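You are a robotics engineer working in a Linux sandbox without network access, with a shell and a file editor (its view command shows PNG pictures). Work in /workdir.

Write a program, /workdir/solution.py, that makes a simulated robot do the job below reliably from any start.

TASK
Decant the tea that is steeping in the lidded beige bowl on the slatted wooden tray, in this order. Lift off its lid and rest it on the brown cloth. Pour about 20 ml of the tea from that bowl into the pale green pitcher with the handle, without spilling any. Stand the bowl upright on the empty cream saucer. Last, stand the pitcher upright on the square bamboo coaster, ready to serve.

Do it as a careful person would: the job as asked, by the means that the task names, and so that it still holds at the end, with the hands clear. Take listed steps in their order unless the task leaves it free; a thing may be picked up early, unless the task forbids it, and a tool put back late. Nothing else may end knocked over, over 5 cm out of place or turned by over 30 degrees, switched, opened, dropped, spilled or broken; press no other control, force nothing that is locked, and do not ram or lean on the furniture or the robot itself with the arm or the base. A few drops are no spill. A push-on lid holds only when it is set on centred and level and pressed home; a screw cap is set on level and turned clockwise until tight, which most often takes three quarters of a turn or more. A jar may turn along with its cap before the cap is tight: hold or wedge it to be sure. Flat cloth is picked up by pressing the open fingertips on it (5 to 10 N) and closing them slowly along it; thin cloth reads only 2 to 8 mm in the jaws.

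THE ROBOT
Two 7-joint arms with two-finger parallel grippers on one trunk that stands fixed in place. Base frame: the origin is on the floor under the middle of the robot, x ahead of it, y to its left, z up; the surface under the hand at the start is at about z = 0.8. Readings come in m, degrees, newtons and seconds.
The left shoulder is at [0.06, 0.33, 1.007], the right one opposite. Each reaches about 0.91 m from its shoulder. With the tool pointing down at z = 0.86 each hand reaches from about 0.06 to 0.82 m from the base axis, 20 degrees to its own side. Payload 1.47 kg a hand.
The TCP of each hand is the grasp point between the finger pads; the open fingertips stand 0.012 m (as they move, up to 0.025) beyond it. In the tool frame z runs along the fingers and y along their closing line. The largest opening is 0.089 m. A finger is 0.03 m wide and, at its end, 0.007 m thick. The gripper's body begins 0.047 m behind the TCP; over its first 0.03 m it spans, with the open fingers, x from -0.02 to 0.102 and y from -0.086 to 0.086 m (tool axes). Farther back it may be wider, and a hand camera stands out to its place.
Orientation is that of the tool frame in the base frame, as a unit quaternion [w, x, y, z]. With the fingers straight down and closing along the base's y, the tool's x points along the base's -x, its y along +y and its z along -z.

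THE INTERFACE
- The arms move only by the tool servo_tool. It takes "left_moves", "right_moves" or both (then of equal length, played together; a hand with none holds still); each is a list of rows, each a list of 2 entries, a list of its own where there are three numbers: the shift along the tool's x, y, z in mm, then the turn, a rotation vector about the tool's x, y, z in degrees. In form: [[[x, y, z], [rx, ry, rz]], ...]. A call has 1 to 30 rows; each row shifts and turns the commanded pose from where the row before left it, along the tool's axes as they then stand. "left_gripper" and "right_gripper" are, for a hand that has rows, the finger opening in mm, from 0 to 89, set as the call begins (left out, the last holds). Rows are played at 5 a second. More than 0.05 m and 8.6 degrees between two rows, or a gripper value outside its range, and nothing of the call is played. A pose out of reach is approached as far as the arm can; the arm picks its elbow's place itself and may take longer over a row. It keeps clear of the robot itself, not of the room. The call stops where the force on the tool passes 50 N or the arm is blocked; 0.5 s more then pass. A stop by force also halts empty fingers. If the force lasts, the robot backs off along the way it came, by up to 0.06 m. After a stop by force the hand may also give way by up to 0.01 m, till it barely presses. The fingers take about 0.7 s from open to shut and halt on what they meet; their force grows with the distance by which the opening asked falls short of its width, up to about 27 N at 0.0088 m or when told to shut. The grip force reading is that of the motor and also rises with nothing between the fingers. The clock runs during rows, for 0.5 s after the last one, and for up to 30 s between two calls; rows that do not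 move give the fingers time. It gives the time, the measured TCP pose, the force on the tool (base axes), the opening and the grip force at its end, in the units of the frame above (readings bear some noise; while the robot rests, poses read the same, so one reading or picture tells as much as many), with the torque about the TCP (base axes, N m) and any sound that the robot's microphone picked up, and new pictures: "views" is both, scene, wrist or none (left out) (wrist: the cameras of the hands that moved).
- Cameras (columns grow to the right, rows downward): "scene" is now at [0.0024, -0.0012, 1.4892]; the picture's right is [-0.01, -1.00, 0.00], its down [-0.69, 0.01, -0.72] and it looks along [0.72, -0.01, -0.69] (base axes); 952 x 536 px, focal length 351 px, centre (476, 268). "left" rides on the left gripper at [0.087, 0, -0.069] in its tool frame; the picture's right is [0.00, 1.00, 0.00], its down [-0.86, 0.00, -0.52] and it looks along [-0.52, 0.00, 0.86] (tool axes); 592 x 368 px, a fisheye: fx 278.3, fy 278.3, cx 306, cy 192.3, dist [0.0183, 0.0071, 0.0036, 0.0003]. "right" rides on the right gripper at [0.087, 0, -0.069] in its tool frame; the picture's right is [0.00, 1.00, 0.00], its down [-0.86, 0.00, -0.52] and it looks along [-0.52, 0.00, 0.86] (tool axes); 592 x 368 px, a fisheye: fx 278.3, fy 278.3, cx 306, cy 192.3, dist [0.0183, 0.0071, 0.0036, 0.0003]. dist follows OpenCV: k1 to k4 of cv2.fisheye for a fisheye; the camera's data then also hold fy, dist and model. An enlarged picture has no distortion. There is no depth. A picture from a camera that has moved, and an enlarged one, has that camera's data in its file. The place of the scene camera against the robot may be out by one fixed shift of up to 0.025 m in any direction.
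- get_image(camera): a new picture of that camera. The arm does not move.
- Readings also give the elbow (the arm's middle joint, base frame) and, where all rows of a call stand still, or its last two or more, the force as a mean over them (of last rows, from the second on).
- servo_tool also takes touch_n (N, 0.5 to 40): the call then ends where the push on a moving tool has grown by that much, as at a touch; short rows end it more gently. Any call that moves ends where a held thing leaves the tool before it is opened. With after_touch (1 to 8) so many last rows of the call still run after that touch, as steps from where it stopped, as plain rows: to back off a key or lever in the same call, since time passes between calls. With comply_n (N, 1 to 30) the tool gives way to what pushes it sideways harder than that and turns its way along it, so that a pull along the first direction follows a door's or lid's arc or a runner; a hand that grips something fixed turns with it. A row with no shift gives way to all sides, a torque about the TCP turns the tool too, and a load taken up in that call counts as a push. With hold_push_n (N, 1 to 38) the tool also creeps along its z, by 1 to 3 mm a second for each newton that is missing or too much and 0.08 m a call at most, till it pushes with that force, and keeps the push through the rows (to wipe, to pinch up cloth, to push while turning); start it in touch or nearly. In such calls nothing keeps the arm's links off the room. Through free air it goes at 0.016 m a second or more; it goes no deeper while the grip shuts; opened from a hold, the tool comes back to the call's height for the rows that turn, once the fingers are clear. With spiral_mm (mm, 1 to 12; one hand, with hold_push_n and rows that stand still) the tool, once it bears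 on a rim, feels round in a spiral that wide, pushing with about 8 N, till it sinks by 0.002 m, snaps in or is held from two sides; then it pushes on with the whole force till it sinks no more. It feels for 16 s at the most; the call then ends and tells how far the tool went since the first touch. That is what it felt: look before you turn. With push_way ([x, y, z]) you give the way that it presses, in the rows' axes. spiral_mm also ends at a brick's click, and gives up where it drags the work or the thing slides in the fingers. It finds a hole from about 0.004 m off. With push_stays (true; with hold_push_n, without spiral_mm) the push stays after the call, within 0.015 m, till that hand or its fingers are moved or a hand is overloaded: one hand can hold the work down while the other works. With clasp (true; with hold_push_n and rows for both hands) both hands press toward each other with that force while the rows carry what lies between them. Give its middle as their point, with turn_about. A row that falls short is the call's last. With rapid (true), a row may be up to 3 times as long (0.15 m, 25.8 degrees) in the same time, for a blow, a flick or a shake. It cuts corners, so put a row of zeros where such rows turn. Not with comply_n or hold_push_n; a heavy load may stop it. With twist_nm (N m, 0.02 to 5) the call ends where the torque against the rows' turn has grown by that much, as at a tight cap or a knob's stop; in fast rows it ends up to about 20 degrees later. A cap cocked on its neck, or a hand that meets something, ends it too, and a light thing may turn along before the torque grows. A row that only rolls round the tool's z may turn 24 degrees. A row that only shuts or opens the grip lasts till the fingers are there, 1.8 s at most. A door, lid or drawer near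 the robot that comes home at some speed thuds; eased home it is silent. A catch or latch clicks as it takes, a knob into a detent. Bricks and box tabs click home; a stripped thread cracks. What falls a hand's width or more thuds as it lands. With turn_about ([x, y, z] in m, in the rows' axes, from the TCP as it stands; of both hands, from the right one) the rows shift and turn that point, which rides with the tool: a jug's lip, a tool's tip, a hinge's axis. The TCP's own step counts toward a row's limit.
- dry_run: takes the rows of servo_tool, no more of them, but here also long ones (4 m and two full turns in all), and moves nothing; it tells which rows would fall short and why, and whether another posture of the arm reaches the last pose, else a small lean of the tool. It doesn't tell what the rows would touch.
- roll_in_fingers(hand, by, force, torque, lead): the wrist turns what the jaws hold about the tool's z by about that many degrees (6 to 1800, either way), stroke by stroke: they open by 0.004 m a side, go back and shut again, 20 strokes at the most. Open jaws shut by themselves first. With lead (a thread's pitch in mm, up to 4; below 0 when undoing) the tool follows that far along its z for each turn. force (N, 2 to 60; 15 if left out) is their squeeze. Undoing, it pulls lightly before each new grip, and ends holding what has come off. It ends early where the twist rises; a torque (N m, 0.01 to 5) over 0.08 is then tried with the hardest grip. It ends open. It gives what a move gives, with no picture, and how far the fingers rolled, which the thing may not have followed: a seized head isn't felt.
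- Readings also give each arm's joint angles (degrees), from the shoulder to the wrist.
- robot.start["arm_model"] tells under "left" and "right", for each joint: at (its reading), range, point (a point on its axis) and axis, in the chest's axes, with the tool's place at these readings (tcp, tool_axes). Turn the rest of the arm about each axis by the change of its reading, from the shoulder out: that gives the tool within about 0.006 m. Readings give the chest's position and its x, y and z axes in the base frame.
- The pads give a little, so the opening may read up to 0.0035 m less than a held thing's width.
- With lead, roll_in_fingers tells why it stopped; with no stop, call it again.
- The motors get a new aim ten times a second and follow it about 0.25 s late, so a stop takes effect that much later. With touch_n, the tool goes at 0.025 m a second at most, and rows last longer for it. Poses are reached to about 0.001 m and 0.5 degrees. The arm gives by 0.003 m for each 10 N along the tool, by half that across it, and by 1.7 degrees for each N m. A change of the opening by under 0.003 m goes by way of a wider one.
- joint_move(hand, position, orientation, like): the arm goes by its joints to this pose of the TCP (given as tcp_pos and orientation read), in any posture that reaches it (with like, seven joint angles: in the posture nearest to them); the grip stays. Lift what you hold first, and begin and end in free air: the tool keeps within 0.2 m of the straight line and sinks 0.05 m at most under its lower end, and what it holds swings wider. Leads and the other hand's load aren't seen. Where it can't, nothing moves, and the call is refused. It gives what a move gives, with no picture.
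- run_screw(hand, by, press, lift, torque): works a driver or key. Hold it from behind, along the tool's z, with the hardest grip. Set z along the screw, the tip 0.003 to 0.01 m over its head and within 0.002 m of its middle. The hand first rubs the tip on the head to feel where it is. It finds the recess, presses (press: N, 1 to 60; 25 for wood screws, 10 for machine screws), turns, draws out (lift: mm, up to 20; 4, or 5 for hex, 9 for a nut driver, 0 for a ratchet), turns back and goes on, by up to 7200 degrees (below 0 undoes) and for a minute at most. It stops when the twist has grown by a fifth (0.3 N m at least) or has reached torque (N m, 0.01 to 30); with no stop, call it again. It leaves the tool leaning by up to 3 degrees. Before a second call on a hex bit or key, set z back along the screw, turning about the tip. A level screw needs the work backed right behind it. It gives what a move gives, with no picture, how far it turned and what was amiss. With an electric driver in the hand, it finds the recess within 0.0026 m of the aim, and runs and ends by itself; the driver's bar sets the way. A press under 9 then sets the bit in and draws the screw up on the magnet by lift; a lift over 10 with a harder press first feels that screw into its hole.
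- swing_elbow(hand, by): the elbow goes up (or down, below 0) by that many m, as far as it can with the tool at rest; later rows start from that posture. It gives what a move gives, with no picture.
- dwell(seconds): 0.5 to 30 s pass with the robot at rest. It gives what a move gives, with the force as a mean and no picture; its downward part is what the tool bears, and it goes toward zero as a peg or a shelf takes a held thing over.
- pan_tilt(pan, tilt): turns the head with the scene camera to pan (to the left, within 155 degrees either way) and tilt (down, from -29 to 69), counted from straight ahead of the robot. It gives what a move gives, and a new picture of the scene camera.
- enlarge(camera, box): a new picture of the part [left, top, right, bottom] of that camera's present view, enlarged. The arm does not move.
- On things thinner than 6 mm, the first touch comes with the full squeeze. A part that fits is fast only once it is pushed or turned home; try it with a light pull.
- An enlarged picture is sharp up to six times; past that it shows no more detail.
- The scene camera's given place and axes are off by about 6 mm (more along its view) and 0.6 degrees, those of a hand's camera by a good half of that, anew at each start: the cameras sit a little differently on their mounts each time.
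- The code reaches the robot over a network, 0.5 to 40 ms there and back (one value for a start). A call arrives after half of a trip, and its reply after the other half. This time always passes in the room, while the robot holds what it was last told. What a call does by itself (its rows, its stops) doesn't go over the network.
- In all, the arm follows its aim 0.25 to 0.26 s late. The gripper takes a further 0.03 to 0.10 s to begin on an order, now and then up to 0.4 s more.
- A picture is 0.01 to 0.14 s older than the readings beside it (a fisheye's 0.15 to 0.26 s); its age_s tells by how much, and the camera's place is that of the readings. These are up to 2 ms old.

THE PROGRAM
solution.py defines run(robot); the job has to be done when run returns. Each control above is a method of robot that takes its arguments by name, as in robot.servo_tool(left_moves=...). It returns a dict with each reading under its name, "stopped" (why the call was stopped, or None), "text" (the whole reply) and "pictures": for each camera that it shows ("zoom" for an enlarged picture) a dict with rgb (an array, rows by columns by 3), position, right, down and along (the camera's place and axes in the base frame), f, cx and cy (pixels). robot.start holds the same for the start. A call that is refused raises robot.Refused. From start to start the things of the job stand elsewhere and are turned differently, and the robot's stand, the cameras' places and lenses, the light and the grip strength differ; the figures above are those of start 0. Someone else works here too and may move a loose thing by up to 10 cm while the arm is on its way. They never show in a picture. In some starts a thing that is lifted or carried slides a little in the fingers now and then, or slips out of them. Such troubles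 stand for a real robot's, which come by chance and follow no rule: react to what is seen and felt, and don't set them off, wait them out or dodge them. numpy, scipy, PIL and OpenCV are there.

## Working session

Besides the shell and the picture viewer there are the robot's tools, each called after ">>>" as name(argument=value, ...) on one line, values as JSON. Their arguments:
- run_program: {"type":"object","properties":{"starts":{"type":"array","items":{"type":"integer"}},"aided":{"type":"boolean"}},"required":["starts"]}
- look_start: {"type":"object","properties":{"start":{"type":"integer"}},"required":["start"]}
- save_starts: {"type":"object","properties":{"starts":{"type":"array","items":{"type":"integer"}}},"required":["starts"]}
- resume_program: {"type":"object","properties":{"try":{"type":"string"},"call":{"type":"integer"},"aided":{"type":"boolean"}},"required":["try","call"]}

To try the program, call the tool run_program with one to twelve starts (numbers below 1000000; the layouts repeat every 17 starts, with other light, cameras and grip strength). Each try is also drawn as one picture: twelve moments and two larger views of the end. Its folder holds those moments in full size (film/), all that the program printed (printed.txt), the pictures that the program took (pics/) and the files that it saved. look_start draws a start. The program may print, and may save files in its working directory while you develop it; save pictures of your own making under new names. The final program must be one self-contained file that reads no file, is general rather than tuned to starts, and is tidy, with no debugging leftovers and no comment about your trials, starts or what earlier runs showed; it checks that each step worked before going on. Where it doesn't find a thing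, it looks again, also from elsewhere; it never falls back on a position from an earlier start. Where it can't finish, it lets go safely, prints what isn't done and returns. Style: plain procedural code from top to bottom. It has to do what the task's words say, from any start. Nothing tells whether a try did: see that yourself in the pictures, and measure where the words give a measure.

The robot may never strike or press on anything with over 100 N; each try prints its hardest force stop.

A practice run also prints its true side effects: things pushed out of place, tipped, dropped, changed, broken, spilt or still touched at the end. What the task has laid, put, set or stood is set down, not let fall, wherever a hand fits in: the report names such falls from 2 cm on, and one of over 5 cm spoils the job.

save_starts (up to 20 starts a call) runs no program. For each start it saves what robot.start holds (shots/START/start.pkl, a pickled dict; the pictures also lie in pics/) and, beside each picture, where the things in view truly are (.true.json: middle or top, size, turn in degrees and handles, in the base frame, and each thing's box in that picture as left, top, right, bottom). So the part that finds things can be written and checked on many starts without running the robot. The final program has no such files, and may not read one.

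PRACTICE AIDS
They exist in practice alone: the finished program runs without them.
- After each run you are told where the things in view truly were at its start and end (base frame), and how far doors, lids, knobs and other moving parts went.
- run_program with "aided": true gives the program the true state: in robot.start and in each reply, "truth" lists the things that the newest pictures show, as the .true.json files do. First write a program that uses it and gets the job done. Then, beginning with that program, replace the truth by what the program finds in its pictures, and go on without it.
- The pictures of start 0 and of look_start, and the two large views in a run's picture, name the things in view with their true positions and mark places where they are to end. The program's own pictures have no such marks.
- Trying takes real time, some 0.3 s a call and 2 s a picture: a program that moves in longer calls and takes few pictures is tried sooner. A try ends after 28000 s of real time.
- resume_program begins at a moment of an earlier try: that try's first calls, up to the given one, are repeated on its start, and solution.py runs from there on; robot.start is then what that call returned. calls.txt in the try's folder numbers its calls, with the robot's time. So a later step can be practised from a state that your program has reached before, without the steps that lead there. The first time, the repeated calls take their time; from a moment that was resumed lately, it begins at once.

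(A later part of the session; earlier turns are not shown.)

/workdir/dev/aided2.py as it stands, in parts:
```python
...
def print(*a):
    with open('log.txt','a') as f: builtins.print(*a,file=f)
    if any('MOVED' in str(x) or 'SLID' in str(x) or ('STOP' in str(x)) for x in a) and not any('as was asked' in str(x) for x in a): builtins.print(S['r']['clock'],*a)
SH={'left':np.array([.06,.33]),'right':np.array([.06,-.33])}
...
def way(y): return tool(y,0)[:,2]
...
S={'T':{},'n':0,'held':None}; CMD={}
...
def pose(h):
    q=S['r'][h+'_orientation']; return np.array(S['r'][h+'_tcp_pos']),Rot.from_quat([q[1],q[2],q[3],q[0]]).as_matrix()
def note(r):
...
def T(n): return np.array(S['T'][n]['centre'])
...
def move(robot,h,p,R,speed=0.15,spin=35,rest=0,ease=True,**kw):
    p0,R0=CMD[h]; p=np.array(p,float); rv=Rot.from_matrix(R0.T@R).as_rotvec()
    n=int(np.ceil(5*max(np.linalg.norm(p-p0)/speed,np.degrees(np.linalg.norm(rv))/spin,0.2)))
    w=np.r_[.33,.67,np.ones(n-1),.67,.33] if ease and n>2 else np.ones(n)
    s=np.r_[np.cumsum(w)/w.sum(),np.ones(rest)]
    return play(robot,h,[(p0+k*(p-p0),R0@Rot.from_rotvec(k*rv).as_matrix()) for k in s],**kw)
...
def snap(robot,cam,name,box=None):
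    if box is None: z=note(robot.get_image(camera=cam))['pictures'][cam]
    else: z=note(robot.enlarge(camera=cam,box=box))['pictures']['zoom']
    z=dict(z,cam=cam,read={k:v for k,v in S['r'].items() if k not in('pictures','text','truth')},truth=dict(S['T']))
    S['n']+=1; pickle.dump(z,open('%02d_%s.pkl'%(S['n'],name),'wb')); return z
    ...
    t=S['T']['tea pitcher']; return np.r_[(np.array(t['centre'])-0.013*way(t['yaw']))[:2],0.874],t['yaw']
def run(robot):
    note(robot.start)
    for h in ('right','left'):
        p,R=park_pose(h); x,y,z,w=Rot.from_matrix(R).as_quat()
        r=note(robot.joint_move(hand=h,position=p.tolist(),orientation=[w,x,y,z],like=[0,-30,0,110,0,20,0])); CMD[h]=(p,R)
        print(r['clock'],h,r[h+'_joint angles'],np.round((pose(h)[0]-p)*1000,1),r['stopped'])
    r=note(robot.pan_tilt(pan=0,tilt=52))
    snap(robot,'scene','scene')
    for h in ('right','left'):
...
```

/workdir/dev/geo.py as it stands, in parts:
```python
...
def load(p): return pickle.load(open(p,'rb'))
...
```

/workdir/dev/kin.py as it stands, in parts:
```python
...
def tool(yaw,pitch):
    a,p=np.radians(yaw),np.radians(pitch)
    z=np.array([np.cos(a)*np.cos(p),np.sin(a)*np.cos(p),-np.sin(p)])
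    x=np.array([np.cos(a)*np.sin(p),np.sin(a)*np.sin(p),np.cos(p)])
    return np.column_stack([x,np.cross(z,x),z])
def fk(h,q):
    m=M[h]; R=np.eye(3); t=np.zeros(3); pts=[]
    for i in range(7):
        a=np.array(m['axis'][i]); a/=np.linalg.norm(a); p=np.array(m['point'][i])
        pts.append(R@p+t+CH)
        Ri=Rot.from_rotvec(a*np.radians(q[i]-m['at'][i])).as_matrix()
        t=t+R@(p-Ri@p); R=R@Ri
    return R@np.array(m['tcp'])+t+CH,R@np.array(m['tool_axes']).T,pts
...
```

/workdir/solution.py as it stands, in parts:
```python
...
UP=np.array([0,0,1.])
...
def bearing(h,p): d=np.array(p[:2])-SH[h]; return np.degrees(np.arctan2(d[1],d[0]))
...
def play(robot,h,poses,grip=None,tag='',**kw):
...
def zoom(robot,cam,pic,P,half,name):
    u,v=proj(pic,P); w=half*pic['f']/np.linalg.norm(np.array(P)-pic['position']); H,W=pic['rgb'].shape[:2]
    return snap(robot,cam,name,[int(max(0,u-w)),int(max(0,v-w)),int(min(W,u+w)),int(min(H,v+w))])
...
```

```bash
cd /workdir; head -32 runs/010_start18/log.txt | cut -c1-170; echo; grep -v '^{' runs/010_start23/log.txt | cut -c1-170
```

```text
3.6 right [1.3, -41.6, -9.9, 130.5, -0.6, 46.1, -8.4] [ 0.3 -0.2 -0.2] None
7.0 left [0.5, -42.6, -4.3, 131.7, -0.1, 45.6, -3.8] [-0.3  0.2  0.6] None
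12.3 cal0 r [ 0.672 -0.268  0.972] err [ 1.7  1.9 -1.6] 0.2 [124, -60, -112, 83, 13, 68, -98] [-0.3, 1.1, 0.2] 0.0887 0.0 
15.5 cal1 r [ 0.682 -0.168  1.018] err [ 0.  -0.6 -0.5] 0.1 [166, -39, -134, 65, -25, 82, -22] [-0.2, 0.1, 0.3] 0.0887 0.0 
18.9 cal2 r [ 0.605 -0.164  0.994] err [-0.   0.   0.7] 0.3 [150, 1, -130, 128, -72, 24, 92] [0.1, -0.9, -0.1] 0.0887 0.1 
21.3 overlid r [ 0.664 -0.179  0.996] err [-1.  -0.7  0.6] 0.4 [137, -16, -121, 115, -31, 24, 22] [0.3, 0.0, 0.2] 0.0887 0.1 
24.5 atlid r [ 0.676 -0.177  0.942] err [-0.8  0.8  0.3] 0.4 [147, -23, -132, 115, -45, 19, 32] [-0.2, 0.2, 0.2] 0.0418 0.1 
26.3 shut r [ 0.676 -0.177  0.942] err [-0.8  0.7  0.5] 0.5 [147, -23, -132, 115, -45, 19, 32] [0.08, -0.28, 0.15] 0.0204 27.6 
      held gaiwan lid [-20.  -0.  27.] 0 -90.0
28.7 lift r [ 0.676 -0.177  0.982] err [-1.1  1.1 -0.1] 0.3 [143, -19, -126, 113, -36, 23, 26] [0.7, 0.4, -0.7] 0.0204 28.1 
      held gaiwan lid [-20.   0.  26.] 0 -90.0
      held gaiwan lid [-20.   0.  26.] 0 -90.0
32.9 overcloth r [0.498 0.203 0.98 ] err [ 1.5 -1.9  0.1] 0.3 [175, -46, -108, 96, -68, 43, 39] [0.1, -0.5, -0.1] 0.0204 27.5 
      held gaiwan lid [-19.  -0.  27.] 0 -53.0
      held gaiwan lid [-19.  -0.  27.] 0 -53.0
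34.2 atcloth r [0.555 0.273 0.862] err [-44.1 -58.   96.2] 0.3 [175, -72, -88, 92, -94, 64, 42] [0.2, -0.4, -0.6] 0.0204 28.0 
      held gaiwan lid [-19.   0.  27.] 0 -53.0
      held gaiwan lid [-19.   0.  27.] 0 -53.0
37.2 down r [0.555 0.273 0.835] err [-46.  -57.5  95.2] 0.3 [175, -74, -91, 93, -97, 62, 44] [-0.5, 0.6, -0.5] 0.0204 28.3 
      held gaiwan lid [-19.  -0.  27.] 0 -53.0
38.8 open r [0.555 0.273 0.835] err [-45.2 -57.2  95.3] 0.3 [175, -74, -91, 93, -97, 62, 43] [0.23, -0.04, -0.06] 0.045 0.1 
   !!! MOVED gaiwan lid [0.509, 0.215, 0.897] [0.508, 0.21, 0.815] -53.0 -50.0 6
41.1 up r [0.543 0.257 0.955] err [-45.  -57.4  96.8] 0.1 [174, -65, -81, 89, -86, 71, 39] [0.6, 0.1, -1.0] 0.045 0.0 
44.1  r [ 0.55 -0.05  1.05] err [-47.5 -59.5  95.9] 0.3 [124, -73, -50, 117, -73, 85, 32] [-0.7, 0.4, -0.6] 0.0884 0.0 
46.9 overbowl r [ 0.641 -0.224  1.024] err [-47.4 -56.7  95.8] 0.4 [115, -90, -51, 106, -71, 88, -8] [-1.1, 0.8, -0.5] 0.0884 0.0 
49.3 above r [ 0.664 -0.274  0.968] err [-47.2 -56.8  96.1] 0.1 [112, -102, -61, 92, -44, 82, -55] [-0.1, -0.1, -0.2] 0.0884 0.1 
51.2 before r [ 0.667 -0.247  0.906] err [-47.1 -59.1  96.3] 0.1 [107, -100, -74, 98, -39, 72, -62] [0.2, 0.1, 0.6] 0.0884 0.0 
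54.6 atbowl r [ 0.672 -0.191  0.884] err [-47.  -57.2  95.7] 0.1 [109, -98, -79, 103, -39, 62, -62] [0.52, -0.17, 0.0] 0.0884 0.0 
56.2 shut r [ 0.672 -0.191  0.884] err [-47.  -57.3  95.7] 0.1 [109, -98, -79, 103, -39, 62, -62] [-0.28, 0.15, -0.08] 0.0737 0.0 
      held gaiwan bowl [-65.  41. 109.] 0 -90.0
57.6 shut r [ 0.672 -0.191  0.884] err [-47.  -57.3  95.7] 0.1 [109, -98, -79, 103, -39, 62, -62] [-0.01, 0.09, -0.02] 0.0657 0.0 
      held gaiwan bowl [-65.  41. 109.] 0 -90.0

3.3 right [1.3, -41.8, -10.1, 130.6, -0.2, 46.1, -8.9] [-0.4 -0.5  0.1] None
6.7 left [-0.6, -42.3, -3.6, 131.4, 0.8, 46.0, -4.4] [0.1 0.5 0.1] None
11.7 cal0 r [ 0.686 -0.167  0.972] err [0.4 0.1 0.5] 0.3 [140, -62, -116, 73, 13, 71, -97] [-0.2, -0.8, 0.2] 0.0888 0.1 
14.8 cal1 r [ 0.681 -0.067  1.018] err [ 0.1  0.  -0.2] 0.2 [175, -64, -94, 45, -67, 101, -14] [0.7, -0.7, -0.3] 0.0888 0.1 
18.2 cal2 r [ 0.603 -0.074  0.994] err [0.3 0.1 1.3] 0.3 [134, -46, -86, 121, -102, 65, 94] [-0.5, -0.5, 0.3] 0.0888 0.1 
21.1  r [ 0.47 -0.4   1.22] err [0.3 0.5 0.9] 0.3 [79, -75, -34, 124, -70, 87, 38] [-0.7, 0.3, 0.1] 0.0888 0.1 
26.0 overlid l [ 0.666 -0.071  0.996] err [ 0.1 -0.1  0.9] 0.2 [18, 29, 19, 89, -17, 29, 11] [-0.1, -0.1, 0.7] 0.0889 0.0 
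29.2 atlid l [ 0.676 -0.078  0.942] err [-0.7 -0.3  0.6] 0.2 [20, 35, 16, 89, -20, 23, 13] [0.0, -0.2, 0.1] 0.0419 0.0 
30.7 shut l [ 0.676 -0.078  0.942] err [ 0.  -0.2  1. ] 0.3 [20, 35, 16, 89, -20, 23, 13] [0.52, 0.05, 0.01] 0.0207 27.7 
      held gaiwan lid [-21.  -0.  27.] 0 -90.0
33.0 lift l [ 0.676 -0.078  0.982] err [-0.4  0.   1.4] 0.3 [19, 32, 18, 86, -18, 28, 11] [0.0, 0.7, 0.0] 0.0207 27.5 
      held gaiwan lid [-21.  -0.  26.] 0 -90.0
      held gaiwan lid [-21.  -0.  26.] 0 -90.0
37.7 overcloth l [0.473 0.373 0.98 ] err [0.  0.1 1.8] 0.3 [-2, -32, -4, 158, -7, 18, 5] [-0.7, -0.4, -0.6] 0.0207 28.2 
      held gaiwan lid [-21.  -0.  26.] 1 -51.0
      held gaiwan lid [-21.  -0.  26.] 1 -51.0
40.7 atcloth l [0.563 0.382 0.862] err [ 0.1 -1.3 -0.1] 0.2 [-2, 6, -6, 148, -11, -9, 9] [-0.1, 0.9, -1.4] 0.0207 28.5 
      held gaiwan lid [-22.   1.  26.] 1 -51.0
      held gaiwan lid [-22.  -0.  26.] 1 -51.0
42.8 down l [0.563 0.382 0.835] err [ 0.6  0.3 14.4] 0.2 [-1, 8, -7, 148, -11, -11, 9] [0.1, 0.6, 2.1] 0.0207 27.6 
      held gaiwan lid [-21.   0.  26.] 1 -51.0
   STOP stopped in row 8 (left hand): the force on the tool changed by as much as was asked; the commanded pose now li
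44.3 open l [0.564 0.382 0.849] err [ 0.  -1.   0.2] 0.0 [0, 8, -8, 148, -10, -11, 9] [-0.07, 0.12, 0.3] 0.0447 0.1 
46.6 up l [0.544 0.38  0.969] err [-1.2 -0.3 -0.2] 0.1 [-18, -15, 13, 147, 11, 12, -8] [0.3, 0.1, 0.5] 0.0447 0.1 
49.2 park l [0.47 0.36 1.22] err [-0.6  1.4  1.1] 0.2 [-14, -42, 5, 131, 14, 47, -15] [-0.2, 0.9, 0.2] 0.0887 0.1 
53.2 overbowl r [ 0.641 -0.124  1.024] err [ 2.1 -1.5  0.3] 0.2 [126, -82, -73, 106, -78, 64, 1] [0.3, -0.5, 0.1] 0.0888 0.0 
55.6 above r [ 0.664 -0.174  0.968] err [ 2.6 -0.3  1.1] 0.4 [123, -103, -77, 96, -49, 59, -57] [0.2, -0.6, -0.6] 0.0888 0.1 
57.5 before r [ 0.667 -0.147  0.906] err [ 3.5 -1.9  1. ] 0.4 [124, -101, -86, 97, -45, 51, -63] [0.2, -0.1, 0.3] 0.0888 0.2 
60.8 atbowl r [ 0.672 -0.091  0.884] err [ 2.8 -1.4  1. ] 0.4 [130, -100, -91, 95, -43, 43, -64] [0.19, 0.46, -0.04] 0.0888 0.0 
62.1 shut r [ 0.672 -0.091  0.884] err [ 2.7 -1.7  1.3] 0.5 [130, -99, -91, 95, -43, 43, -64] [0.03, -0.05, -0.07] 0.0766 8.0 
      held gaiwan bowl [ 2.  1. 19.] 2 -89.0
63.4 shut r [ 0.672 -0.091  0.884] err [ 2.7 -1.3  0.8] 0.6 [130, -99, -91, 95, -43, 43, -64] [0.12, -0.05, 0.17] 0.0762 25.1 
      held gaiwan bowl [ 3.  1. 19.] 2 -90.0
66.3 lift r [ 0.672 -0.091  0.959] err [ 2.6 -1.4  0.3] 0.6 [131, -93, -86, 95, -40, 46, -59] [-0.1, 0.1, -1.3] 0.0762 24.6 
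      held gaiwan bowl [ 2. -0. 19.] 2 -90.0
      held gaiwan bowl [ 2. -0. 19.] 2 -90.0
      held gaiwan bowl [ 2. -0. 19.] 2 -90.0
axis [ 0.93625538  0.00230663 -0.35131259] rim [ 2.81046769e-02 -9.89912982e-05  9.82107732e-03] lip [ 4.42650560e-02 -9.89912982e-05  5.28888250e-02]
70.5 topit r [ 0.336 -0.19   0.97 ] err [0.9 1.9 2.1] 0.4 [81, -98, -83, 145, -24, 71, -71] [-0.6, 0.8, -1.8] 0.0762 24.9 
      held gaiwan bowl [ 2.  0. 19.] 1 -62.0
73.2 nearpit r [ 0.337 -0.194  0.957] err [2.  0.5 0.2] 0.4 [85, -83, -71, 146, -32, 73, -63] [-0.1, -0.1, -1.2] 0.0762 24.9 
      held gaiwan bowl [ 2.  1. 19.] 27 -61.0
      held gaiwan bowl [ 2.  1. 19.] 27 -61.0
75.9 ready r [ 0.308 -0.121  0.933] err [ 2.5 -0.2 -0.9] 0.2 [93, -76, -71, 153, -38, 60, -53] [-0.07, 0.13, -1.12] 0.0754 24.2 
      held gaiwan bowl [ 3.  1. 19.] 31 -61.0
      held gaiwan bowl [ 3.  1. 19.] 31 -61.0
79.0 pour r [ 0.306 -0.115  0.932] err [2.7 0.  0.1] 0.5 [98, -64, -62, 150, -39, 64, -45] [0.3, -0.6, -1.2] 0.0736 19.3 
      held gaiwan bowl [ 7. -0. 21.] 44 -62.0
   SLID gaiwan bowl [ 3.  1. 19.] [ 7. -0. 21.] 44
      held gaiwan bowl [ 7. -0. 21.] 44 -62.0
83.2 pour r [ 0.305 -0.112  0.934] err [ 2.3  0.3 -0.7] 0.3 [100, -61, -60, 149, -39, 65, -42] [0.02, 0.07, -1.41] 0.0699 13.9 
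      held gaiwan bowl [11. -0. 23.] 49 -69.0
   SLID gaiwan bowl [ 7. -0. 21.] [11. -0. 23.] 49
      held gaiwan bowl [11. -0. 23.] 49 -69.0
86.1 back r [ 0.308 -0.121  0.933] err [ 2.9 -0.3  0.2] 0.5 [93, -76, -71, 153, -38, 60, -53] [0.11, -0.11, -1.36] 0.0699 13.8 
      held gaiwan bowl [11. -0. 23.] 28 -69.0
89.4 poured r [ 0.332 -0.181  0.97 ] err [ 1.7  0.5 -0.3] 0.7 [82, -97, -84, 146, -25, 70, -71] [0.1, 0.0, -1.37] 0.0699 13.6 
      held gaiwan bowl [12. -0. 23.] 3 -68.0
      held gaiwan bowl [12. -0. 23.] 3 -68.0
      held gaiwan bowl [12. -0. 23.] 3 -68.0
93.9 tosaucer r [ 0.735 -0.185  0.971] err [ 2.4 -1.   0.5] 0.5 [126, -88, -90, 91, -31, 39, -62] [-0.1, 0.4, -0.4] 0.0699 14.0 
      held gaiwan bowl [12. -1. 23.] 4 -109.0
96.7 nearsaucer r [ 0.735 -0.186  0.977] err [ 1.6 -0.3  1. ] 0.4 [136, -65, -99, 79, -36, 57, -48] [0.1, -0.3, -1.4] 0.0699 14.0 
      held gaiwan bowl [11.  0. 23.] 26 -109.0
      held gaiwan bowl [11.  0. 23.] 26 -109.0
99.2 oversaucer r [ 0.774 -0.071  0.946] err [ 2.7 -0.7  0.5] 0.5 [145, -89, -93, 78, -34, 32, -61] [-0.9, -0.4, -0.8] 0.0699 13.5 
      held gaiwan bowl [12. -0. 23.] 4 -109.0
101.3 atsaucer r [ 0.774 -0.071  0.901] err [ 2.6 -1.2 -0.2] 0.5 [145, -93, -94, 78, -34, 31, -64] [-0.4, 0.0, -1.9] 0.0699 13.8 
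      held gaiwan bowl [12. -0. 23.] 4 -109.0
      held gaiwan bowl [12. -0. 23.] 4 -109.0
      held gaiwan bowl [12. -0. 23.] 4 -109.0
104.6 down r [ 0.774 -0.071  0.878] err [ 2.4 -1.1  3.1] 0.5 [145, -95, -95, 78, -35, 30, -66] [-0.8, 0.1, 0.5] 0.0699 14.0 
      held gaiwan bowl [11. -1. 23.] 4 -109.0
   STOP stopped in row 12 (right hand): the force on the tool changed by as much as was asked; the commanded pose now 
106.1 open r [ 0.776 -0.072  0.882] err [0.1 0.  0.4] 0.2 [145, -95, -95, 78, -35, 30, -66] [0.19, 0.47, 1.46] 0.0887 0.3 
109.0 back r [ 0.755 -0.134  0.906] err [ 1.1  0.4 -1. ] 0.1 [134, -93, -94, 87, -34, 33, -65] [1.1, 0.0, 1.0] 0.0887 0.0 
   !!! MOVED gaiwan bowl [0.784, -0.048, 0.883] [0.782, -0.045, 0.882] -108.0 -101.0 0
110.9 up r [ 0.748 -0.152  1.013] err [0.2 0.7 0.3] 0.1 [131, -84, -88, 87, -31, 39, -58] [-0.4, -0.6, 1.1] 0.0887 0.1 
112.8 bowlcheck r [ 0.736 -0.127  1.028] err [ 0.6 -0.3 -0.6] 0.2 [133, -65, -96, 92, -35, 34, -37] [0.1, 0.2, -0.8] 0.0887 0.0 
117.1 overpit r [ 0.3   -0.05   0.994] err [-1.1 -2.5  0.1] 0.3 [85, -30, -27, 139, -24, 64, 66] [-0.5, -0.6, 0.9] 0.0887 0.0 
119.5 beforepit r [ 0.28  -0.051  0.904] err [-0.4 -2.2  0.5] 0.2 [88, -22, -35, 146, -15, 54, 60] [-0.5, 0.3, 0.0] 0.0887 0.1 
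122.0 atpit r [ 0.28  -0.051  0.86 ] err [-0.3 -1.1  0.8] 0.2 [88, -16, -37, 149, -13, 44, 58] [-0.4, 0.8, -0.1] 0.0887 0.0 
123.5 shut r [ 0.28  -0.051  0.86 ] err [-0.4 -0.9  1.5] 0.2 [88, -16, -37, 149, -13, 44, 58] [-0.6, 0.11, 1.2] 0.0753 27.8 
      held tea pitcher [-14.  -0.  25.] 0 -176.0
125.8 lift r [ 0.28  -0.051  0.9  ] err [-0.1 -0.   1.3] 0.2 [89, -21, -36, 146, -15, 53, 60] [0.7, -0.4, -1.0] 0.0753 28.4 
      held tea pitcher [-13.  -0.  24.] 0 -176.0
      held tea pitcher [-13.  -0.  24.] 0 -176.0
128.6 nearcoaster r [ 0.272 -0.198  0.93 ] err [ 1.1 -1.6  0.7] 0.4 [75, -56, -37, 158, -31, 74, 29] [0.3, 0.4, -1.5] 0.0753 27.8 
      held tea pitcher [-13.  -0.  24.] 0 -148.0
      held tea pitcher [-13.  -0.  24.] 0 -148.0
129.7 overcoaster r [ 0.272 -0.198  0.9  ] err [-0.2 -1.9  0.8] 0.4 [73, -54, -40, 162, -34, 69, 29] [-0.2, 1.3, -1.1] 0.0753 28.2 
      held tea pitcher [-13.   0.  24.] 0 -148.0
      held tea pitcher [-13.   0.  24.] 0 -148.0
131.4 atcoaster r [ 0.272 -0.198  0.878] err [-0.1 -1.3  1.9] 0.2 [73, -52, -43, 164, -36, 65, 30] [-0.1, -0.6, -1.3] 0.0753 27.6 
      held tea pitcher [-13.  -0.  24.] 0 -148.0
133.8 down r [ 0.272 -0.198  0.855] err [ 0.7 -0.8 10.3] 0.3 [73, -50, -44, 165, -38, 61, 30] [-0.7, 0.2, 0.4] 0.0753 27.8 
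      held tea pitcher [-13.   0.  24.] 0 -148.0
   STOP stopped in row 9 (right hand): the force on the tool changed by as much as was asked; the commanded pose now l
135.3 open r [ 0.273 -0.199  0.865] err [0.1 0.  0. ] 0.0 [73, -50, -44, 165, -38, 61, 30] [-0.19, -0.09, -0.01] 0.0889 0.1 
138.0 up r [ 0.273 -0.199  0.965] err [ 0.1 -0.6  0.8] 0.5 [75, -57, -34, 153, -28, 80, 28] [0.4, 0.0, 0.1] 0.0889 0.0 
141.7 park r [ 0.47 -0.4   1.22] err [ 1.5  0.1 -0.1] 0.5 [60, -62, -36, 126, -55, 69, 30] [0.2, 0.5, 0.5] 0.0889 0.0 
```

```bash
cd /workdir && python3 - <<'E'
import pickle,re
M=pickle.load(open('shots/0/start.pkl','rb'))['arm_model']
for h in M: print(h,M[h]['range'])
print(M['right']['point'],M['right']['axis'],M['right']['at'])
E
sed -n 14,22p runs/010_start18/calls.txt | cut -c1-400; cat > dev/iksim.py <<'E'
import sys; sys.path.insert(0,'dev')
from kin import *
np.set_printoptions(precision=0,suppress=True,linewidth=200)
def jac(h,q):
    p,R,_=fk(h,q); J=np.zeros((6,7))
    for i in range(7):
        d=q.copy(); d[i]+=0.01; a,b,_=fk(h,d); J[:,i]=np.r_[a-p,Rot.from_matrix(b@R.T).as_rotvec()]/0.01
    return p,R,J
def follow(h,q,p1,R1,n=40,W=np.ones(7),show=False):
    q=np.array(q,float); p0,R0,_=fk(h,q); rv=Rot.from_matrix(R0.T@R1).as_rotvec()
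    for k in np.linspace(0,1,n+1)[1:]:
        p=p0+k*(p1-p0); R=R0@Rot.from_rotvec(k*rv).as_matrix()
        for it in range(2):
            a,b,J=jac(h,q); e=np.r_[p-a,Rot.from_matrix(R@b.T).as_rotvec()]
            q=q+W*(np.linalg.pinv(J*W)@e)
        if show: print(q)
    return q
if __name__=='__main__':
    q=[1.3,-41.6,-9.9,130.5,-0.6,46.1,-8.4]
    print(follow('right',q,np.array([0.672,-0.268,0.972]),tool(89,25),20,show=True))
    print('009')
    q=np.array([11,12,3,116,-1,18,1.])
    for p,R,t in [([0.543,0.257,0.98],tool(50.6,55),[40,37,14,79,-15,31,9]),([0.55,-0.05,1.05],tool(40,55),[12,-5,15,123,18,29,-25]),([0.641,-0.224,1.024],tool(55,50),[2,6,0,110,45,47,-81]),([0.664,-0.274,0.968],tool(84,22),[-17,35,1,87,66,86,-123]),([0.672,-0.191,0.959],tool(84,22),[-11,34,5,91,68,77,-122]),([0.42,-0.396,0.97],tool(68.6,19),[-34,0,-12,136,59,92,-141]),([0.444,-0.336,0.932],tool(68.6,51),[-24,-14,4,143,47,60,-117])]:
        print(follow('right',q,np.array(p),R),t); q=np.array(t,float)
E
python3 dev/iksim.py
```

```text
left [[-175.0, 175.0], [-116.0, 118.0], [-175.0, 175.0], [-3.0, 181.0], [-175.0, 175.0], [-95.0, 178.0], [-175.0, 175.0]]
right [[-175.0, 175.0], [-116.0, 118.0], [-175.0, 175.0], [-3.0, 181.0], [-175.0, 175.0], [-95.0, 178.0], [-175.0, 175.0]]
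[[0.06, -0.33, 0.0], [0.06, -0.33, 0.0], [-0.0017, -0.4904, 0.2373], [0.0338, -0.4633, 0.2649], [0.2795, -0.2563, 0.4066], [0.2795, -0.2563, 0.4066], [0.3344, -0.2037, 0.3096]] [[0.0, 0.0, 1.0], [-0.9334, 0.3588, 0.0], [-0.2105, -0.5476, 0.8099], [-0.7057, 0.6584, 0.2617], [0.707, 0.6783, 0.2002], [-0.6923, 0.7216, 0.0001], [0.0, 0.0001, -1.0]] [68.97, -35.92, -26.49, 110.99, -15.49, 101.54, -136.18]
14 21.3 s get_image
15 24.5 s servo_tool
16 24.6 s get_image
17 26.3 s servo_tool
18 28.7 s servo_tool
19 28.7 s get_image
20 32.9 s servo_tool
21 32.9 s get_image
22 34.2 s servo_tool
[  5. -41. -13. 132.   2.  43. -13.]
[  9. -40. -17. 133.   4.  41. -18.]
[ 13. -39. -20. 134.   7.  38. -24.]
[ 18. -38. -25. 135.  10.  36. -30.]
[ 23. -36. -29. 135.  13.  35. -36.]
[ 29. -35. -35. 134.  16.  34. -43.]
[ 35. -34. -40. 134.  19.  34. -50.]
[ 42. -33. -47. 132.  23.  34. -57.]
[ 49. -32. -53. 131.  26.  35. -64.]
[ 56. -31. -60. 128.  29.  37. -70.]
[ 64. -30. -68. 126.  31.  39. -76.]
[ 72. -31. -76. 123.  32.  41. -81.]
[ 81. -32. -85. 120.  32.  44. -85.]
[ 89. -34. -92. 116.  31.  46. -88.]
[ 96. -38. -97. 112.  28.  49. -91.]
[ 103.  -42. -102.  108.   25.   51.  -92.]
[ 108.  -46. -106.  103.   22.   55.  -94.]
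[ 114.  -50. -109.   97.   19.   59.  -95.]
[ 119.  -55. -111.   91.   17.   63.  -97.]
[ 124.  -59. -113.   84.   14.   68.  -98.]
[ 124.  -59. -113.   84.   14.   68.  -98.]
009
[ 40.  36.  14.  79. -14.  31.   8.] [40, 37, 14, 79, -15, 31, 9]
[ 14.  -6.  14. 123.  17.  29. -24.] [12, -5, 15, 123, 18, 29, -25]
[  2.   6.   0. 111.  45.  46. -81.] [2, 6, 0, 110, 45, 47, -81]
[ -17.   35.    1.   88.   66.   86. -124.] [-17, 35, 1, 87, 66, 86, -123]
[ -10.   33.    4.   92.   69.   77. -123.] [-11, 34, 5, 91, 68, 77, -122]
[ -33.   -0.  -13.  137.   59.   92. -141.] [-34, 0, -12, 136, 59, 92, -141]
[ -25.  -14.    4.  144.   48.   60. -117.] [-24, -14, 4, 143, 47, 60, -117]
```

```bash
cd /workdir && cat > dev/clear.py <<'E'
import numpy as np
def pad(p,along,h,tip,lat):
    c,s=np.cos(np.radians(p)),np.sin(np.radians(p))
    X,Z,Y=np.meshgrid(np.linspace(-15,15,31),np.linspace(-25,tip,38),[lat,lat+7])
    return along+Z*c+X*s, Y, h-Z*s+X*c
for p,along,h in [(22,-14.5,34),(26,-14,28),(25,-12,28),(25,-12,27),(27,-13,27),(24,-11,28)]:
    out=[]
    for hd in (62,66,70,74,78,84):
        u=np.array([np.cos(np.radians(hd)),np.sin(np.radians(hd))]); v=np.array([-u[1],u[0]])
        m=[99,99]
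        for tip,lat in ((12,44.5),(17,36)):
            a,y,z=pad(p,along,h,tip,lat)
            for k,(o,r,top,sg) in enumerate([((-39,65),37.5,33,1),((82,23),51.5,14,-1)]):
                d=np.hypot(a-np.dot(o,u),sg*y-np.dot(o,v))-r
                m[k]=min(m[k],np.hypot(np.maximum(d,0),np.maximum(z-top,0)).min())
        out.append('%d: %.0f/%.0f'%(hd,*m))
    c,s=np.cos(np.radians(p)),np.sin(np.radians(p))
    print(p,along,h,'h0 %.1f tip %.1f low %.1f block %.1f'%(h+15/c+along*s/c,along+17*c+15*s,h-17*s-15*c,h-64*c+92*s-3.5),out)
E
python3 dev/clear.py
python3 - <<'E'
s=open('/workdir/dev/aided2.py').read()
head=s[:s.index('def run(robot):')]
head=head.replace("    if any('MOVED'","    builtins.print(*a)\n    if False and any('MOVED'")
open('/workdir/dev/lib1.py','w').write(head)
body='''
def jm(robot,h,p,R,like):
    x,y,z,w=Rot.from_matrix(R).as_quat()
    r=note(robot.joint_move(hand=h,position=list(map(float,p)),orientation=[w,x,y,z],like=like)); CMD[h]=(np.array(p),R); print(r['clock'],r[h+'_joint angles'])
def run(robot):
    note(robot.start); h='right'; CMD[h]=pose(h); print(CMD[h][0])
    snap(robot,'scene','s')
    B=T('gaiwan bowl'); yaw=72; R=tool(yaw,25); G=np.r_[B[:2],0.8775]-0.012*way(yaw)
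    move(robot,h,CMD[h][0]+[0,0,0.05],CMD[h][1],grip=89)
    jm(robot,h,G-0.09*R[:,2]+[0,0,0.06],R,[-15,30,0,95,60,80,-120])
    move(robot,h,G-0.06*R[:,2],R,rest=1,tag='before'); snap(robot,h,'beforebowl')
    r=move(robot,h,G,R,speed=0.025,ease=False,rest=2,touch_n=3,tag='atbowl'); pic=snap(robot,h,'atbowl')
    if r['stopped']: return
    S['held']=(h,'gaiwan bowl')
    move(robot,h,G,R,grip=71,rest=2,tag='shut'); snap(robot,h,'shut')
    move(robot,h,G,R,grip=62,rest=2,tag='shut')
    r=move(robot,h,G+[0,0,0.075],R,speed=0.05,rest=1,tag='lift'); snap(robot,h,'bowlheld')
    move(robot,h,G+[0,0,0.075],tool(yaw,55),spin=20,rest=10,tag='tilt'); snap(robot,h,'tilt')
    move(robot,h,G+[0,0,0.075],R,spin=20,rest=1,tag='level')
    move(robot,h,G+[0,0,0.003],R,speed=0.06,rest=1,tag='low')
    for d in (0,0.001,0.002,0.003,0.004,0.005):
        move(robot,h,G-[0,0,d],R,rest=3,tag='push')
    snap(robot,h,'pushed')
'''
open('/workdir/solution.py','w').write(head+body)
E
```

```text
22 -14.5 34 h0 44.3 tip 6.9 low 13.7 block 5.6 ['62: 4/13', '66: 6/11', '70: 9/8', '74: 12/5', '78: 14/3', '84: 18/0']
26 -14 28 h0 37.9 tip 7.9 low 7.1 block 7.3 ['62: 1/11', '66: 3/8', '70: 6/6', '74: 8/3', '78: 11/1', '84: 15/0']
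25 -12 28 h0 39.0 tip 9.7 low 7.2 block 5.4 ['62: 0/9', '66: 2/7', '70: 4/4', '74: 6/2', '78: 9/0', '84: 13/0']
25 -12 27 h0 38.0 tip 9.7 low 6.2 block 4.4 ['62: 0/9', '66: 1/6', '70: 4/4', '74: 6/1', '78: 9/0', '84: 13/0']
27 -13 27 h0 37.2 tip 9.0 low 5.9 block 8.2 ['62: 0/10', '66: 2/7', '70: 4/5', '74: 7/2', '78: 10/0', '84: 14/0']
24 -11 28 h0 39.5 tip 10.6 low 7.4 block 3.5 ['62: 0/8', '66: 1/6', '70: 3/3', '74: 6/1', '78: 8/0', '84: 13/0']
```

>>> resume_program(try="004_start0", call=37, aided=true)

```text
start 0: the program ran to its end; ended at 79 s after 23 calls; force stops 0; side effects: gaiwan is still touched; picture: runs/011_start0/film.png
truly, at the start (base frame, m): gaiwan lid middle [0.674, -0.177, 0.909], turned -90.0 degrees; tea cloth middle [0.563, 0.282, 0.803]; gaiwan bowl middle [0.674, -0.177, 0.878], turned -90.0 degrees; tea pitcher middle [0.37, -0.004, 0.837], turned 112.0 degrees; gaiwan saucer middle [0.756, -0.153, 0.857], turned -90.0 degrees; bamboo coaster middle [0.407, -0.232, 0.804], turned 33.0 degrees; tea cup middle [0.61, -0.005, 0.866], turned -90.0 degrees; third tassel lock tip middle [0.536, -0.176, 0.842], turned to 0.1 degrees (shut -80.0, open 80.0); second tassel lock tip middle [0.537, -0.169, 0.843], turned to 0.1 degrees (shut -80.0, open 80.0); fourth tassel lock tip middle [0.538, -0.184, 0.842], turned to 0.0 degrees (shut -80.0, open 80.0); fifth tassel lock tip middle [0.538, -0.191, 0.84], turned to 0.0 degrees (shut -80.0, open 80.0); first tassel lock tip middle [0.535, -0.161, 0.841], turned to 1.1 degrees (shut -80.0, open 80.0); fourth tassel lock middle [0.568, -0.187, 0.858], turned to -0.1 degrees (shut -80.0, open 80.0); third tassel lock middle [0.568, -0.182, 0.858], turned to -0.1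 degrees (shut -80.0, open 80.0); fifth tassel lock middle [0.568, -0.191, 0.857], turned to -0.1 degrees (shut -80.0, open 80.0); second tassel lock middle [0.569, -0.178, 0.858], turned to -0.1 degrees (shut -80.0, open 80.0)
truly, at the end (base frame, m): gaiwan lid middle [0.563, 0.282, 0.816], turned -59.0 degrees; tea cloth middle [0.563, 0.282, 0.803]; gaiwan bowl middle [0.675, -0.174, 0.878], turned -90.0 degrees; tea pitcher middle [0.37, -0.004, 0.837], turned 112.0 degrees; gaiwan saucer middle [0.756, -0.153, 0.857], turned -90.0 degrees; bamboo coaster middle [0.407, -0.232, 0.804], turned 33.0 degrees; fifth charm coin middle [0.665, -0.218, 0.852], turned to -0.0 degrees (shut -25.0, open 25.0); fourth charm coin middle [0.651, -0.214, 0.852], turned to 0.0 degrees (shut -25.0, open 25.0); sixth charm coin middle [0.679, -0.223, 0.851], turned to -0.0 degrees (shut -25.0, open 25.0); coin charm middle [0.639, -0.207, 0.853], turned -90.0 degrees; second charm coin middle [0.625, -0.202, 0.852], turned to -0.0 degrees (shut -25.0, open 25.0); first charm coin middle [0.613, -0.195, 0.852], turned to -0.0 degrees (shut -25.0, open 25.0); charm knot middle [0.706, -0.237, 0.852], turned to -0.0 degrees (shut -70.0, open 70.0); tassel middle [0.595, -0.189, 0.858], turned to 0.3 degrees (shut -70.0, open 70.0); tea cup middle [0.635, -0.112, 0.866], turned -90.0 degrees; drip pan middle [0.702, -0.116, 0.822], turned -90.0 degrees
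truly, parts that move: third tassel lock tip turns from -80 (shut) to 80 (open) degrees: 0.1 at the start, 0.1 to 0.1 on the way, 0.1 at the end; second tassel lock tip turns from -80 (shut) to 80 (open) degrees: 0.1 at the start, 0.1 to 0.1 on the way, 0.1 at the end; fourth tassel lock tip turns from -80 (shut) to 80 (open) degrees: 0 at the start, 0 to 0 on the way, 0 at the end; fifth tassel lock tip turns from -80 (shut) to 80 (open) degrees: 0 at the start, 0 to 0 on the way, 0 at the end; first tassel lock tip turns from -80 (shut) to 80 (open) degrees: 1.1 at the start, 1.1 to 1.1 on the way, 1.1 at the end; fourth tassel lock turns from -80 (shut) to 80 (open) degrees: -0.1 at the start, -0.1 to -0.1 on the way, -0.1 at the end; third tassel lock turns from -80 (shut) to 80 (open) degrees: -0.1 at the start, -0.1 to -0.1 on the way, -0.1 at the end; fifth tassel lock turns from -80 (shut) to 80 (open) degrees: -0.1 at the start, -0.1 to -0.1 on the way, -0.1 at the end
 0.653 -0.24   0.903] err [-0.4  0.3  0.3] 0.1 [-16, 29, 7, 106, 74, 65, -130] [-0.9, 0.0, -0.6] 0.0889 0.1 
55.0 atbowl r [ 0.67  -0.188  0.878] err [ 0.  -0.3  0.3] 0.2 [-12, 33, 9, 104, 78, 59, -131] [0.3, 0.17, 0.02] 0.0889 0.1 
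56.4 shut r [ 0.67  -0.188  0.878] err [ 0.  -0.3  0.3] 0.2 [-12, 33, 9, 104, 78, 59, -131] [0.31, 0.01, -0.03] 0.0734 6.4 
      held gaiwan bowl [ 6. -0. 12.] 0 -90.0
      held gaiwan bowl [ 6. -0. 12.] 0 -90.0
57.7 shut r [ 0.67  -0.188  0.878] err [ 0.  -0.5  0.3] 0.2 [-12, 33, 9, 104, 78, 59, -131] [-0.25, -0.07, 0.22] 0.0731 25.0 
      held gaiwan bowl [ 6. -0. 12.] 0 -90.0
60.6 lift r [ 0.67  -0.188  0.952] err [0.  0.7 0.2] 0.2 [-12, 26, 9, 104, 75, 61, -122] [-0.3, -0.4, -1.6] 0.0731 25.3 
      held gaiwan bowl [ 5. -0. 11.] 0 -90.0
      held gaiwan bowl [ 5. -0. 11.] 0 -90.0
65.4 tilt r [ 0.67  -0.188  0.952] err [0.2 0.5 0.3] 0.1 [2, 22, 2, 97, 40, 54, -91] [0.17, 0.01, -1.56] 0.0731 24.9 
      held gaiwan bowl [ 6. -0. 11.] 30 -87.0
      held gaiwan bowl [ 6. -0. 11.] 30 -87.0
68.3 level r [ 0.67  -0.188  0.952] err [0.2 0.5 0.5] 0.1 [-12, 26, 10, 104, 74, 61, -122] [-0.2, -0.3, -1.6] 0.0731 25.1 
      held gaiwan bowl [ 5.  1. 12.] 0 -90.0
70.9 low r [ 0.67  -0.188  0.88 ] err [ 0.2  0.  -0.1] 0.1 [-12, 33, 10, 104, 77, 58, -130] [0.3, -0.8, -0.6] 0.0731 25.0 
      held gaiwan bowl [ 6. -0. 11.] 0 -90.0
72.2 push r [ 0.67  -0.188  0.878] err [-0.1 -0.1  0.8] 0.1 [-12, 33, 10, 104, 77, 58, -131] [-0.04, 0.09, -1.34] 0.0731 25.2 
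      held gaiwan bowl [ 6. -0. 12.] 0 -90.0
73.5 push r [ 0.67  -0.188  0.876] err [0.3 0.1 1. ] 0.1 [-12, 34, 10, 104, 77, 58, -131] [-0.25, 0.05, 0.56] 0.0731 24.6 
      held gaiwan bowl [ 6. -1. 11.] 0 -90.0
74.9 push r [ 0.67  -0.188  0.876] err [ 0.2 -0.1  1.6] 0.1 [-12, 34, 10, 104, 77, 58, -131] [-0.62, -0.25, 2.13] 0.0729 23.5 
      held gaiwan bowl [ 6.  0. 12.] 0 -90.0
76.7 push r [ 0.67  -0.188  0.874] err [-0.3 -0.3  0.4] 0.1 [-12, 34, 10, 104, 77, 58, -131] [-0.06, -0.28, -0.77] 0.0705 26.1 
      held gaiwan bowl [10.  0. 11.] 0 -90.0
   SLID gaiwan bowl [ 6.  0. 12.] [10.  0. 11.] 0
78.0 push r [ 0.67  -0.188  0.874] err [-0.1 -0.2  0.7] 0.2 [-12, 34, 10, 104, 78, 58, -131] [-0.16, 0.14, -1.44] 0.0705 26.0 
      held gaiwan bowl [10.  0. 12.] 0 -90.0
79.4 push r [ 0.67  -0.188  0.872] err [ 0.  -0.2  1.7] 0.1 [-12, 34, 11, 104, 78, 58, -131] [-0.04, -0.06, -0.25] 0.0705 26.0 
      held gaiwan bowl [10. -0. 12.] 0 -90.0
      held gaiwan bowl [10. -0. 12.] 0 -90.0
```

```bash
cd /workdir && cat >> dev/lib1.py <<'E'
def jm(robot,h,p,R,like):
    x,y,z,w=Rot.from_matrix(R).as_quat()
    r=note(robot.joint_move(hand=h,position=list(map(float,p)),orientation=[w,x,y,z],like=like)); CMD[h]=(np.array(p),R); print(r['clock'],r[h+'_joint angles'])
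PITCH=24
R0=tool(0,PITCH); axis=R0.T@UP; foot=R0.T@np.array([0.013,0,-0.029]); rim=foot+0.0555*axis; lip=rim+0.046*(R0.T@[1,0,0])
def at(P,yaw,tilt,pt): R=tool(yaw,PITCH+tilt); return P-R@pt,R
def pour(robot,top,hold=12):
    h='right'; P=np.array([0.40,-0.12,0.874]); yaw=70; L=P
    move(robot,h,*at(L+[0,0,0.045],yaw,32,lip),speed=0.08,spin=20,rest=2,tag='ready'); snap(robot,h,'ready')
    hgt=lambda t: np.interp(t,[32,45,53],[0.045,0.028,0.022])
    seq=lambda ts:[at(L+[0,0,hgt(t)],yaw,t,lip) for t in ts]
    play(robot,h,seq(np.r_[np.linspace(32,40,5),np.arange(41,top,1 if top<60 else 3),[top]*hold]),tag='pour'); snap(robot,h,'pour')
    play(robot,h,seq(np.r_[np.linspace(top,32,8 if top<60 else 15),[32]*2]),tag='back')
    move(robot,h,*at(P-0.075*way(yaw)+[0,0,0.12],yaw,0,lip),speed=0.08,spin=20,rest=5,tag='poured'); snap(robot,h,'poured'); snap(robot,h,'pouredz',[166,100,446,368])
E
cat dev/lib1.py > solution.py; cat >> solution.py <<'E'
def run(robot):
    note(robot.start); h='right'; CMD[h]=pose(h)
    snap(robot,'scene','s')
    B=T('gaiwan bowl'); yaw=72; G,R=at(np.r_[B[:2],0.85],yaw,0,foot)
    move(robot,h,CMD[h][0]+[0,0,0.05],CMD[h][1],grip=89)
    jm(robot,h,G-0.09*R[:,2]+[0,0,0.06],R,[-15,30,0,95,60,80,-120])
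    move(robot,h,G-0.06*R[:,2],R,rest=1,tag='before'); snap(robot,h,'beforebowl')
    r=move(robot,h,G,R,speed=0.025,ease=False,rest=2,touch_n=3,tag='atbowl'); pic=snap(robot,h,'atbowl')
    if r['stopped']: return
    S['held']=(h,'gaiwan bowl')
    move(robot,h,G,R,grip=71,rest=2,tag='shut')
    move(robot,h,G,R,grip=63,rest=2,tag='shut')
    r=move(robot,h,G+[0,0,0.075],R,speed=0.05,rest=3,tag='lift'); snap(robot,h,'bowlheld'); snap(robot,h,'bowlheldz',[166,100,446,368])
    move(robot,h,*at(np.array([0.40,-0.12,0.994])-0.075*way(70),70,0,lip),speed=0.12,rest=3,tag='near'); snap(robot,h,'near'); snap(robot,h,'nearz',[166,100,446,368])
    pour(robot,52)
    D=np.r_[T('gaiwan saucer')[:2],0.854]; yaw=bearing(h,D)+50
    move(robot,h,*at(D-0.12*way(yaw)+[0,0,0.085],yaw,0,foot),speed=0.12,tag='tosaucer')
    move(robot,h,*at(D-0.14*way(yaw)+[0,0,0.085],yaw,30,foot),speed=0.12,spin=25,rest=1,tag='nearsaucer'); snap(robot,h,'nearsaucer')
    move(robot,h,*at(D+[0,0,0.06],yaw,0,foot),speed=0.1,spin=25,tag='oversaucer')
    move(robot,h,*at(D+[0,0,0.010],yaw,0,foot),speed=0.06,rest=1,tag='atsaucer'); pic=snap(robot,'scene','atsaucer_s')
    move(robot,h,*at(D-[0,0,0.008],yaw,0,foot),speed=0.005,ease=False,touch_n=1.5,tag='down'); zoom(robot,'scene',pic,D+[0,0,0.02],0.1,'down_z')
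    S['held']=None
    p,R=CMD[h]
    move(robot,h,p,R,grip=85,rest=3,tag='open'); zoom(robot,'scene',pic,D+[0,0,0.02],0.1,'open_z')
    move(robot,h,p-0.07*R[:,2],R,speed=0.05,rest=1,tag='back'); snap(robot,h,'bowldone')
    print(S['T']['gaiwan bowl'],S['T']['gaiwan saucer'])
E
```

```text
(no output)
```

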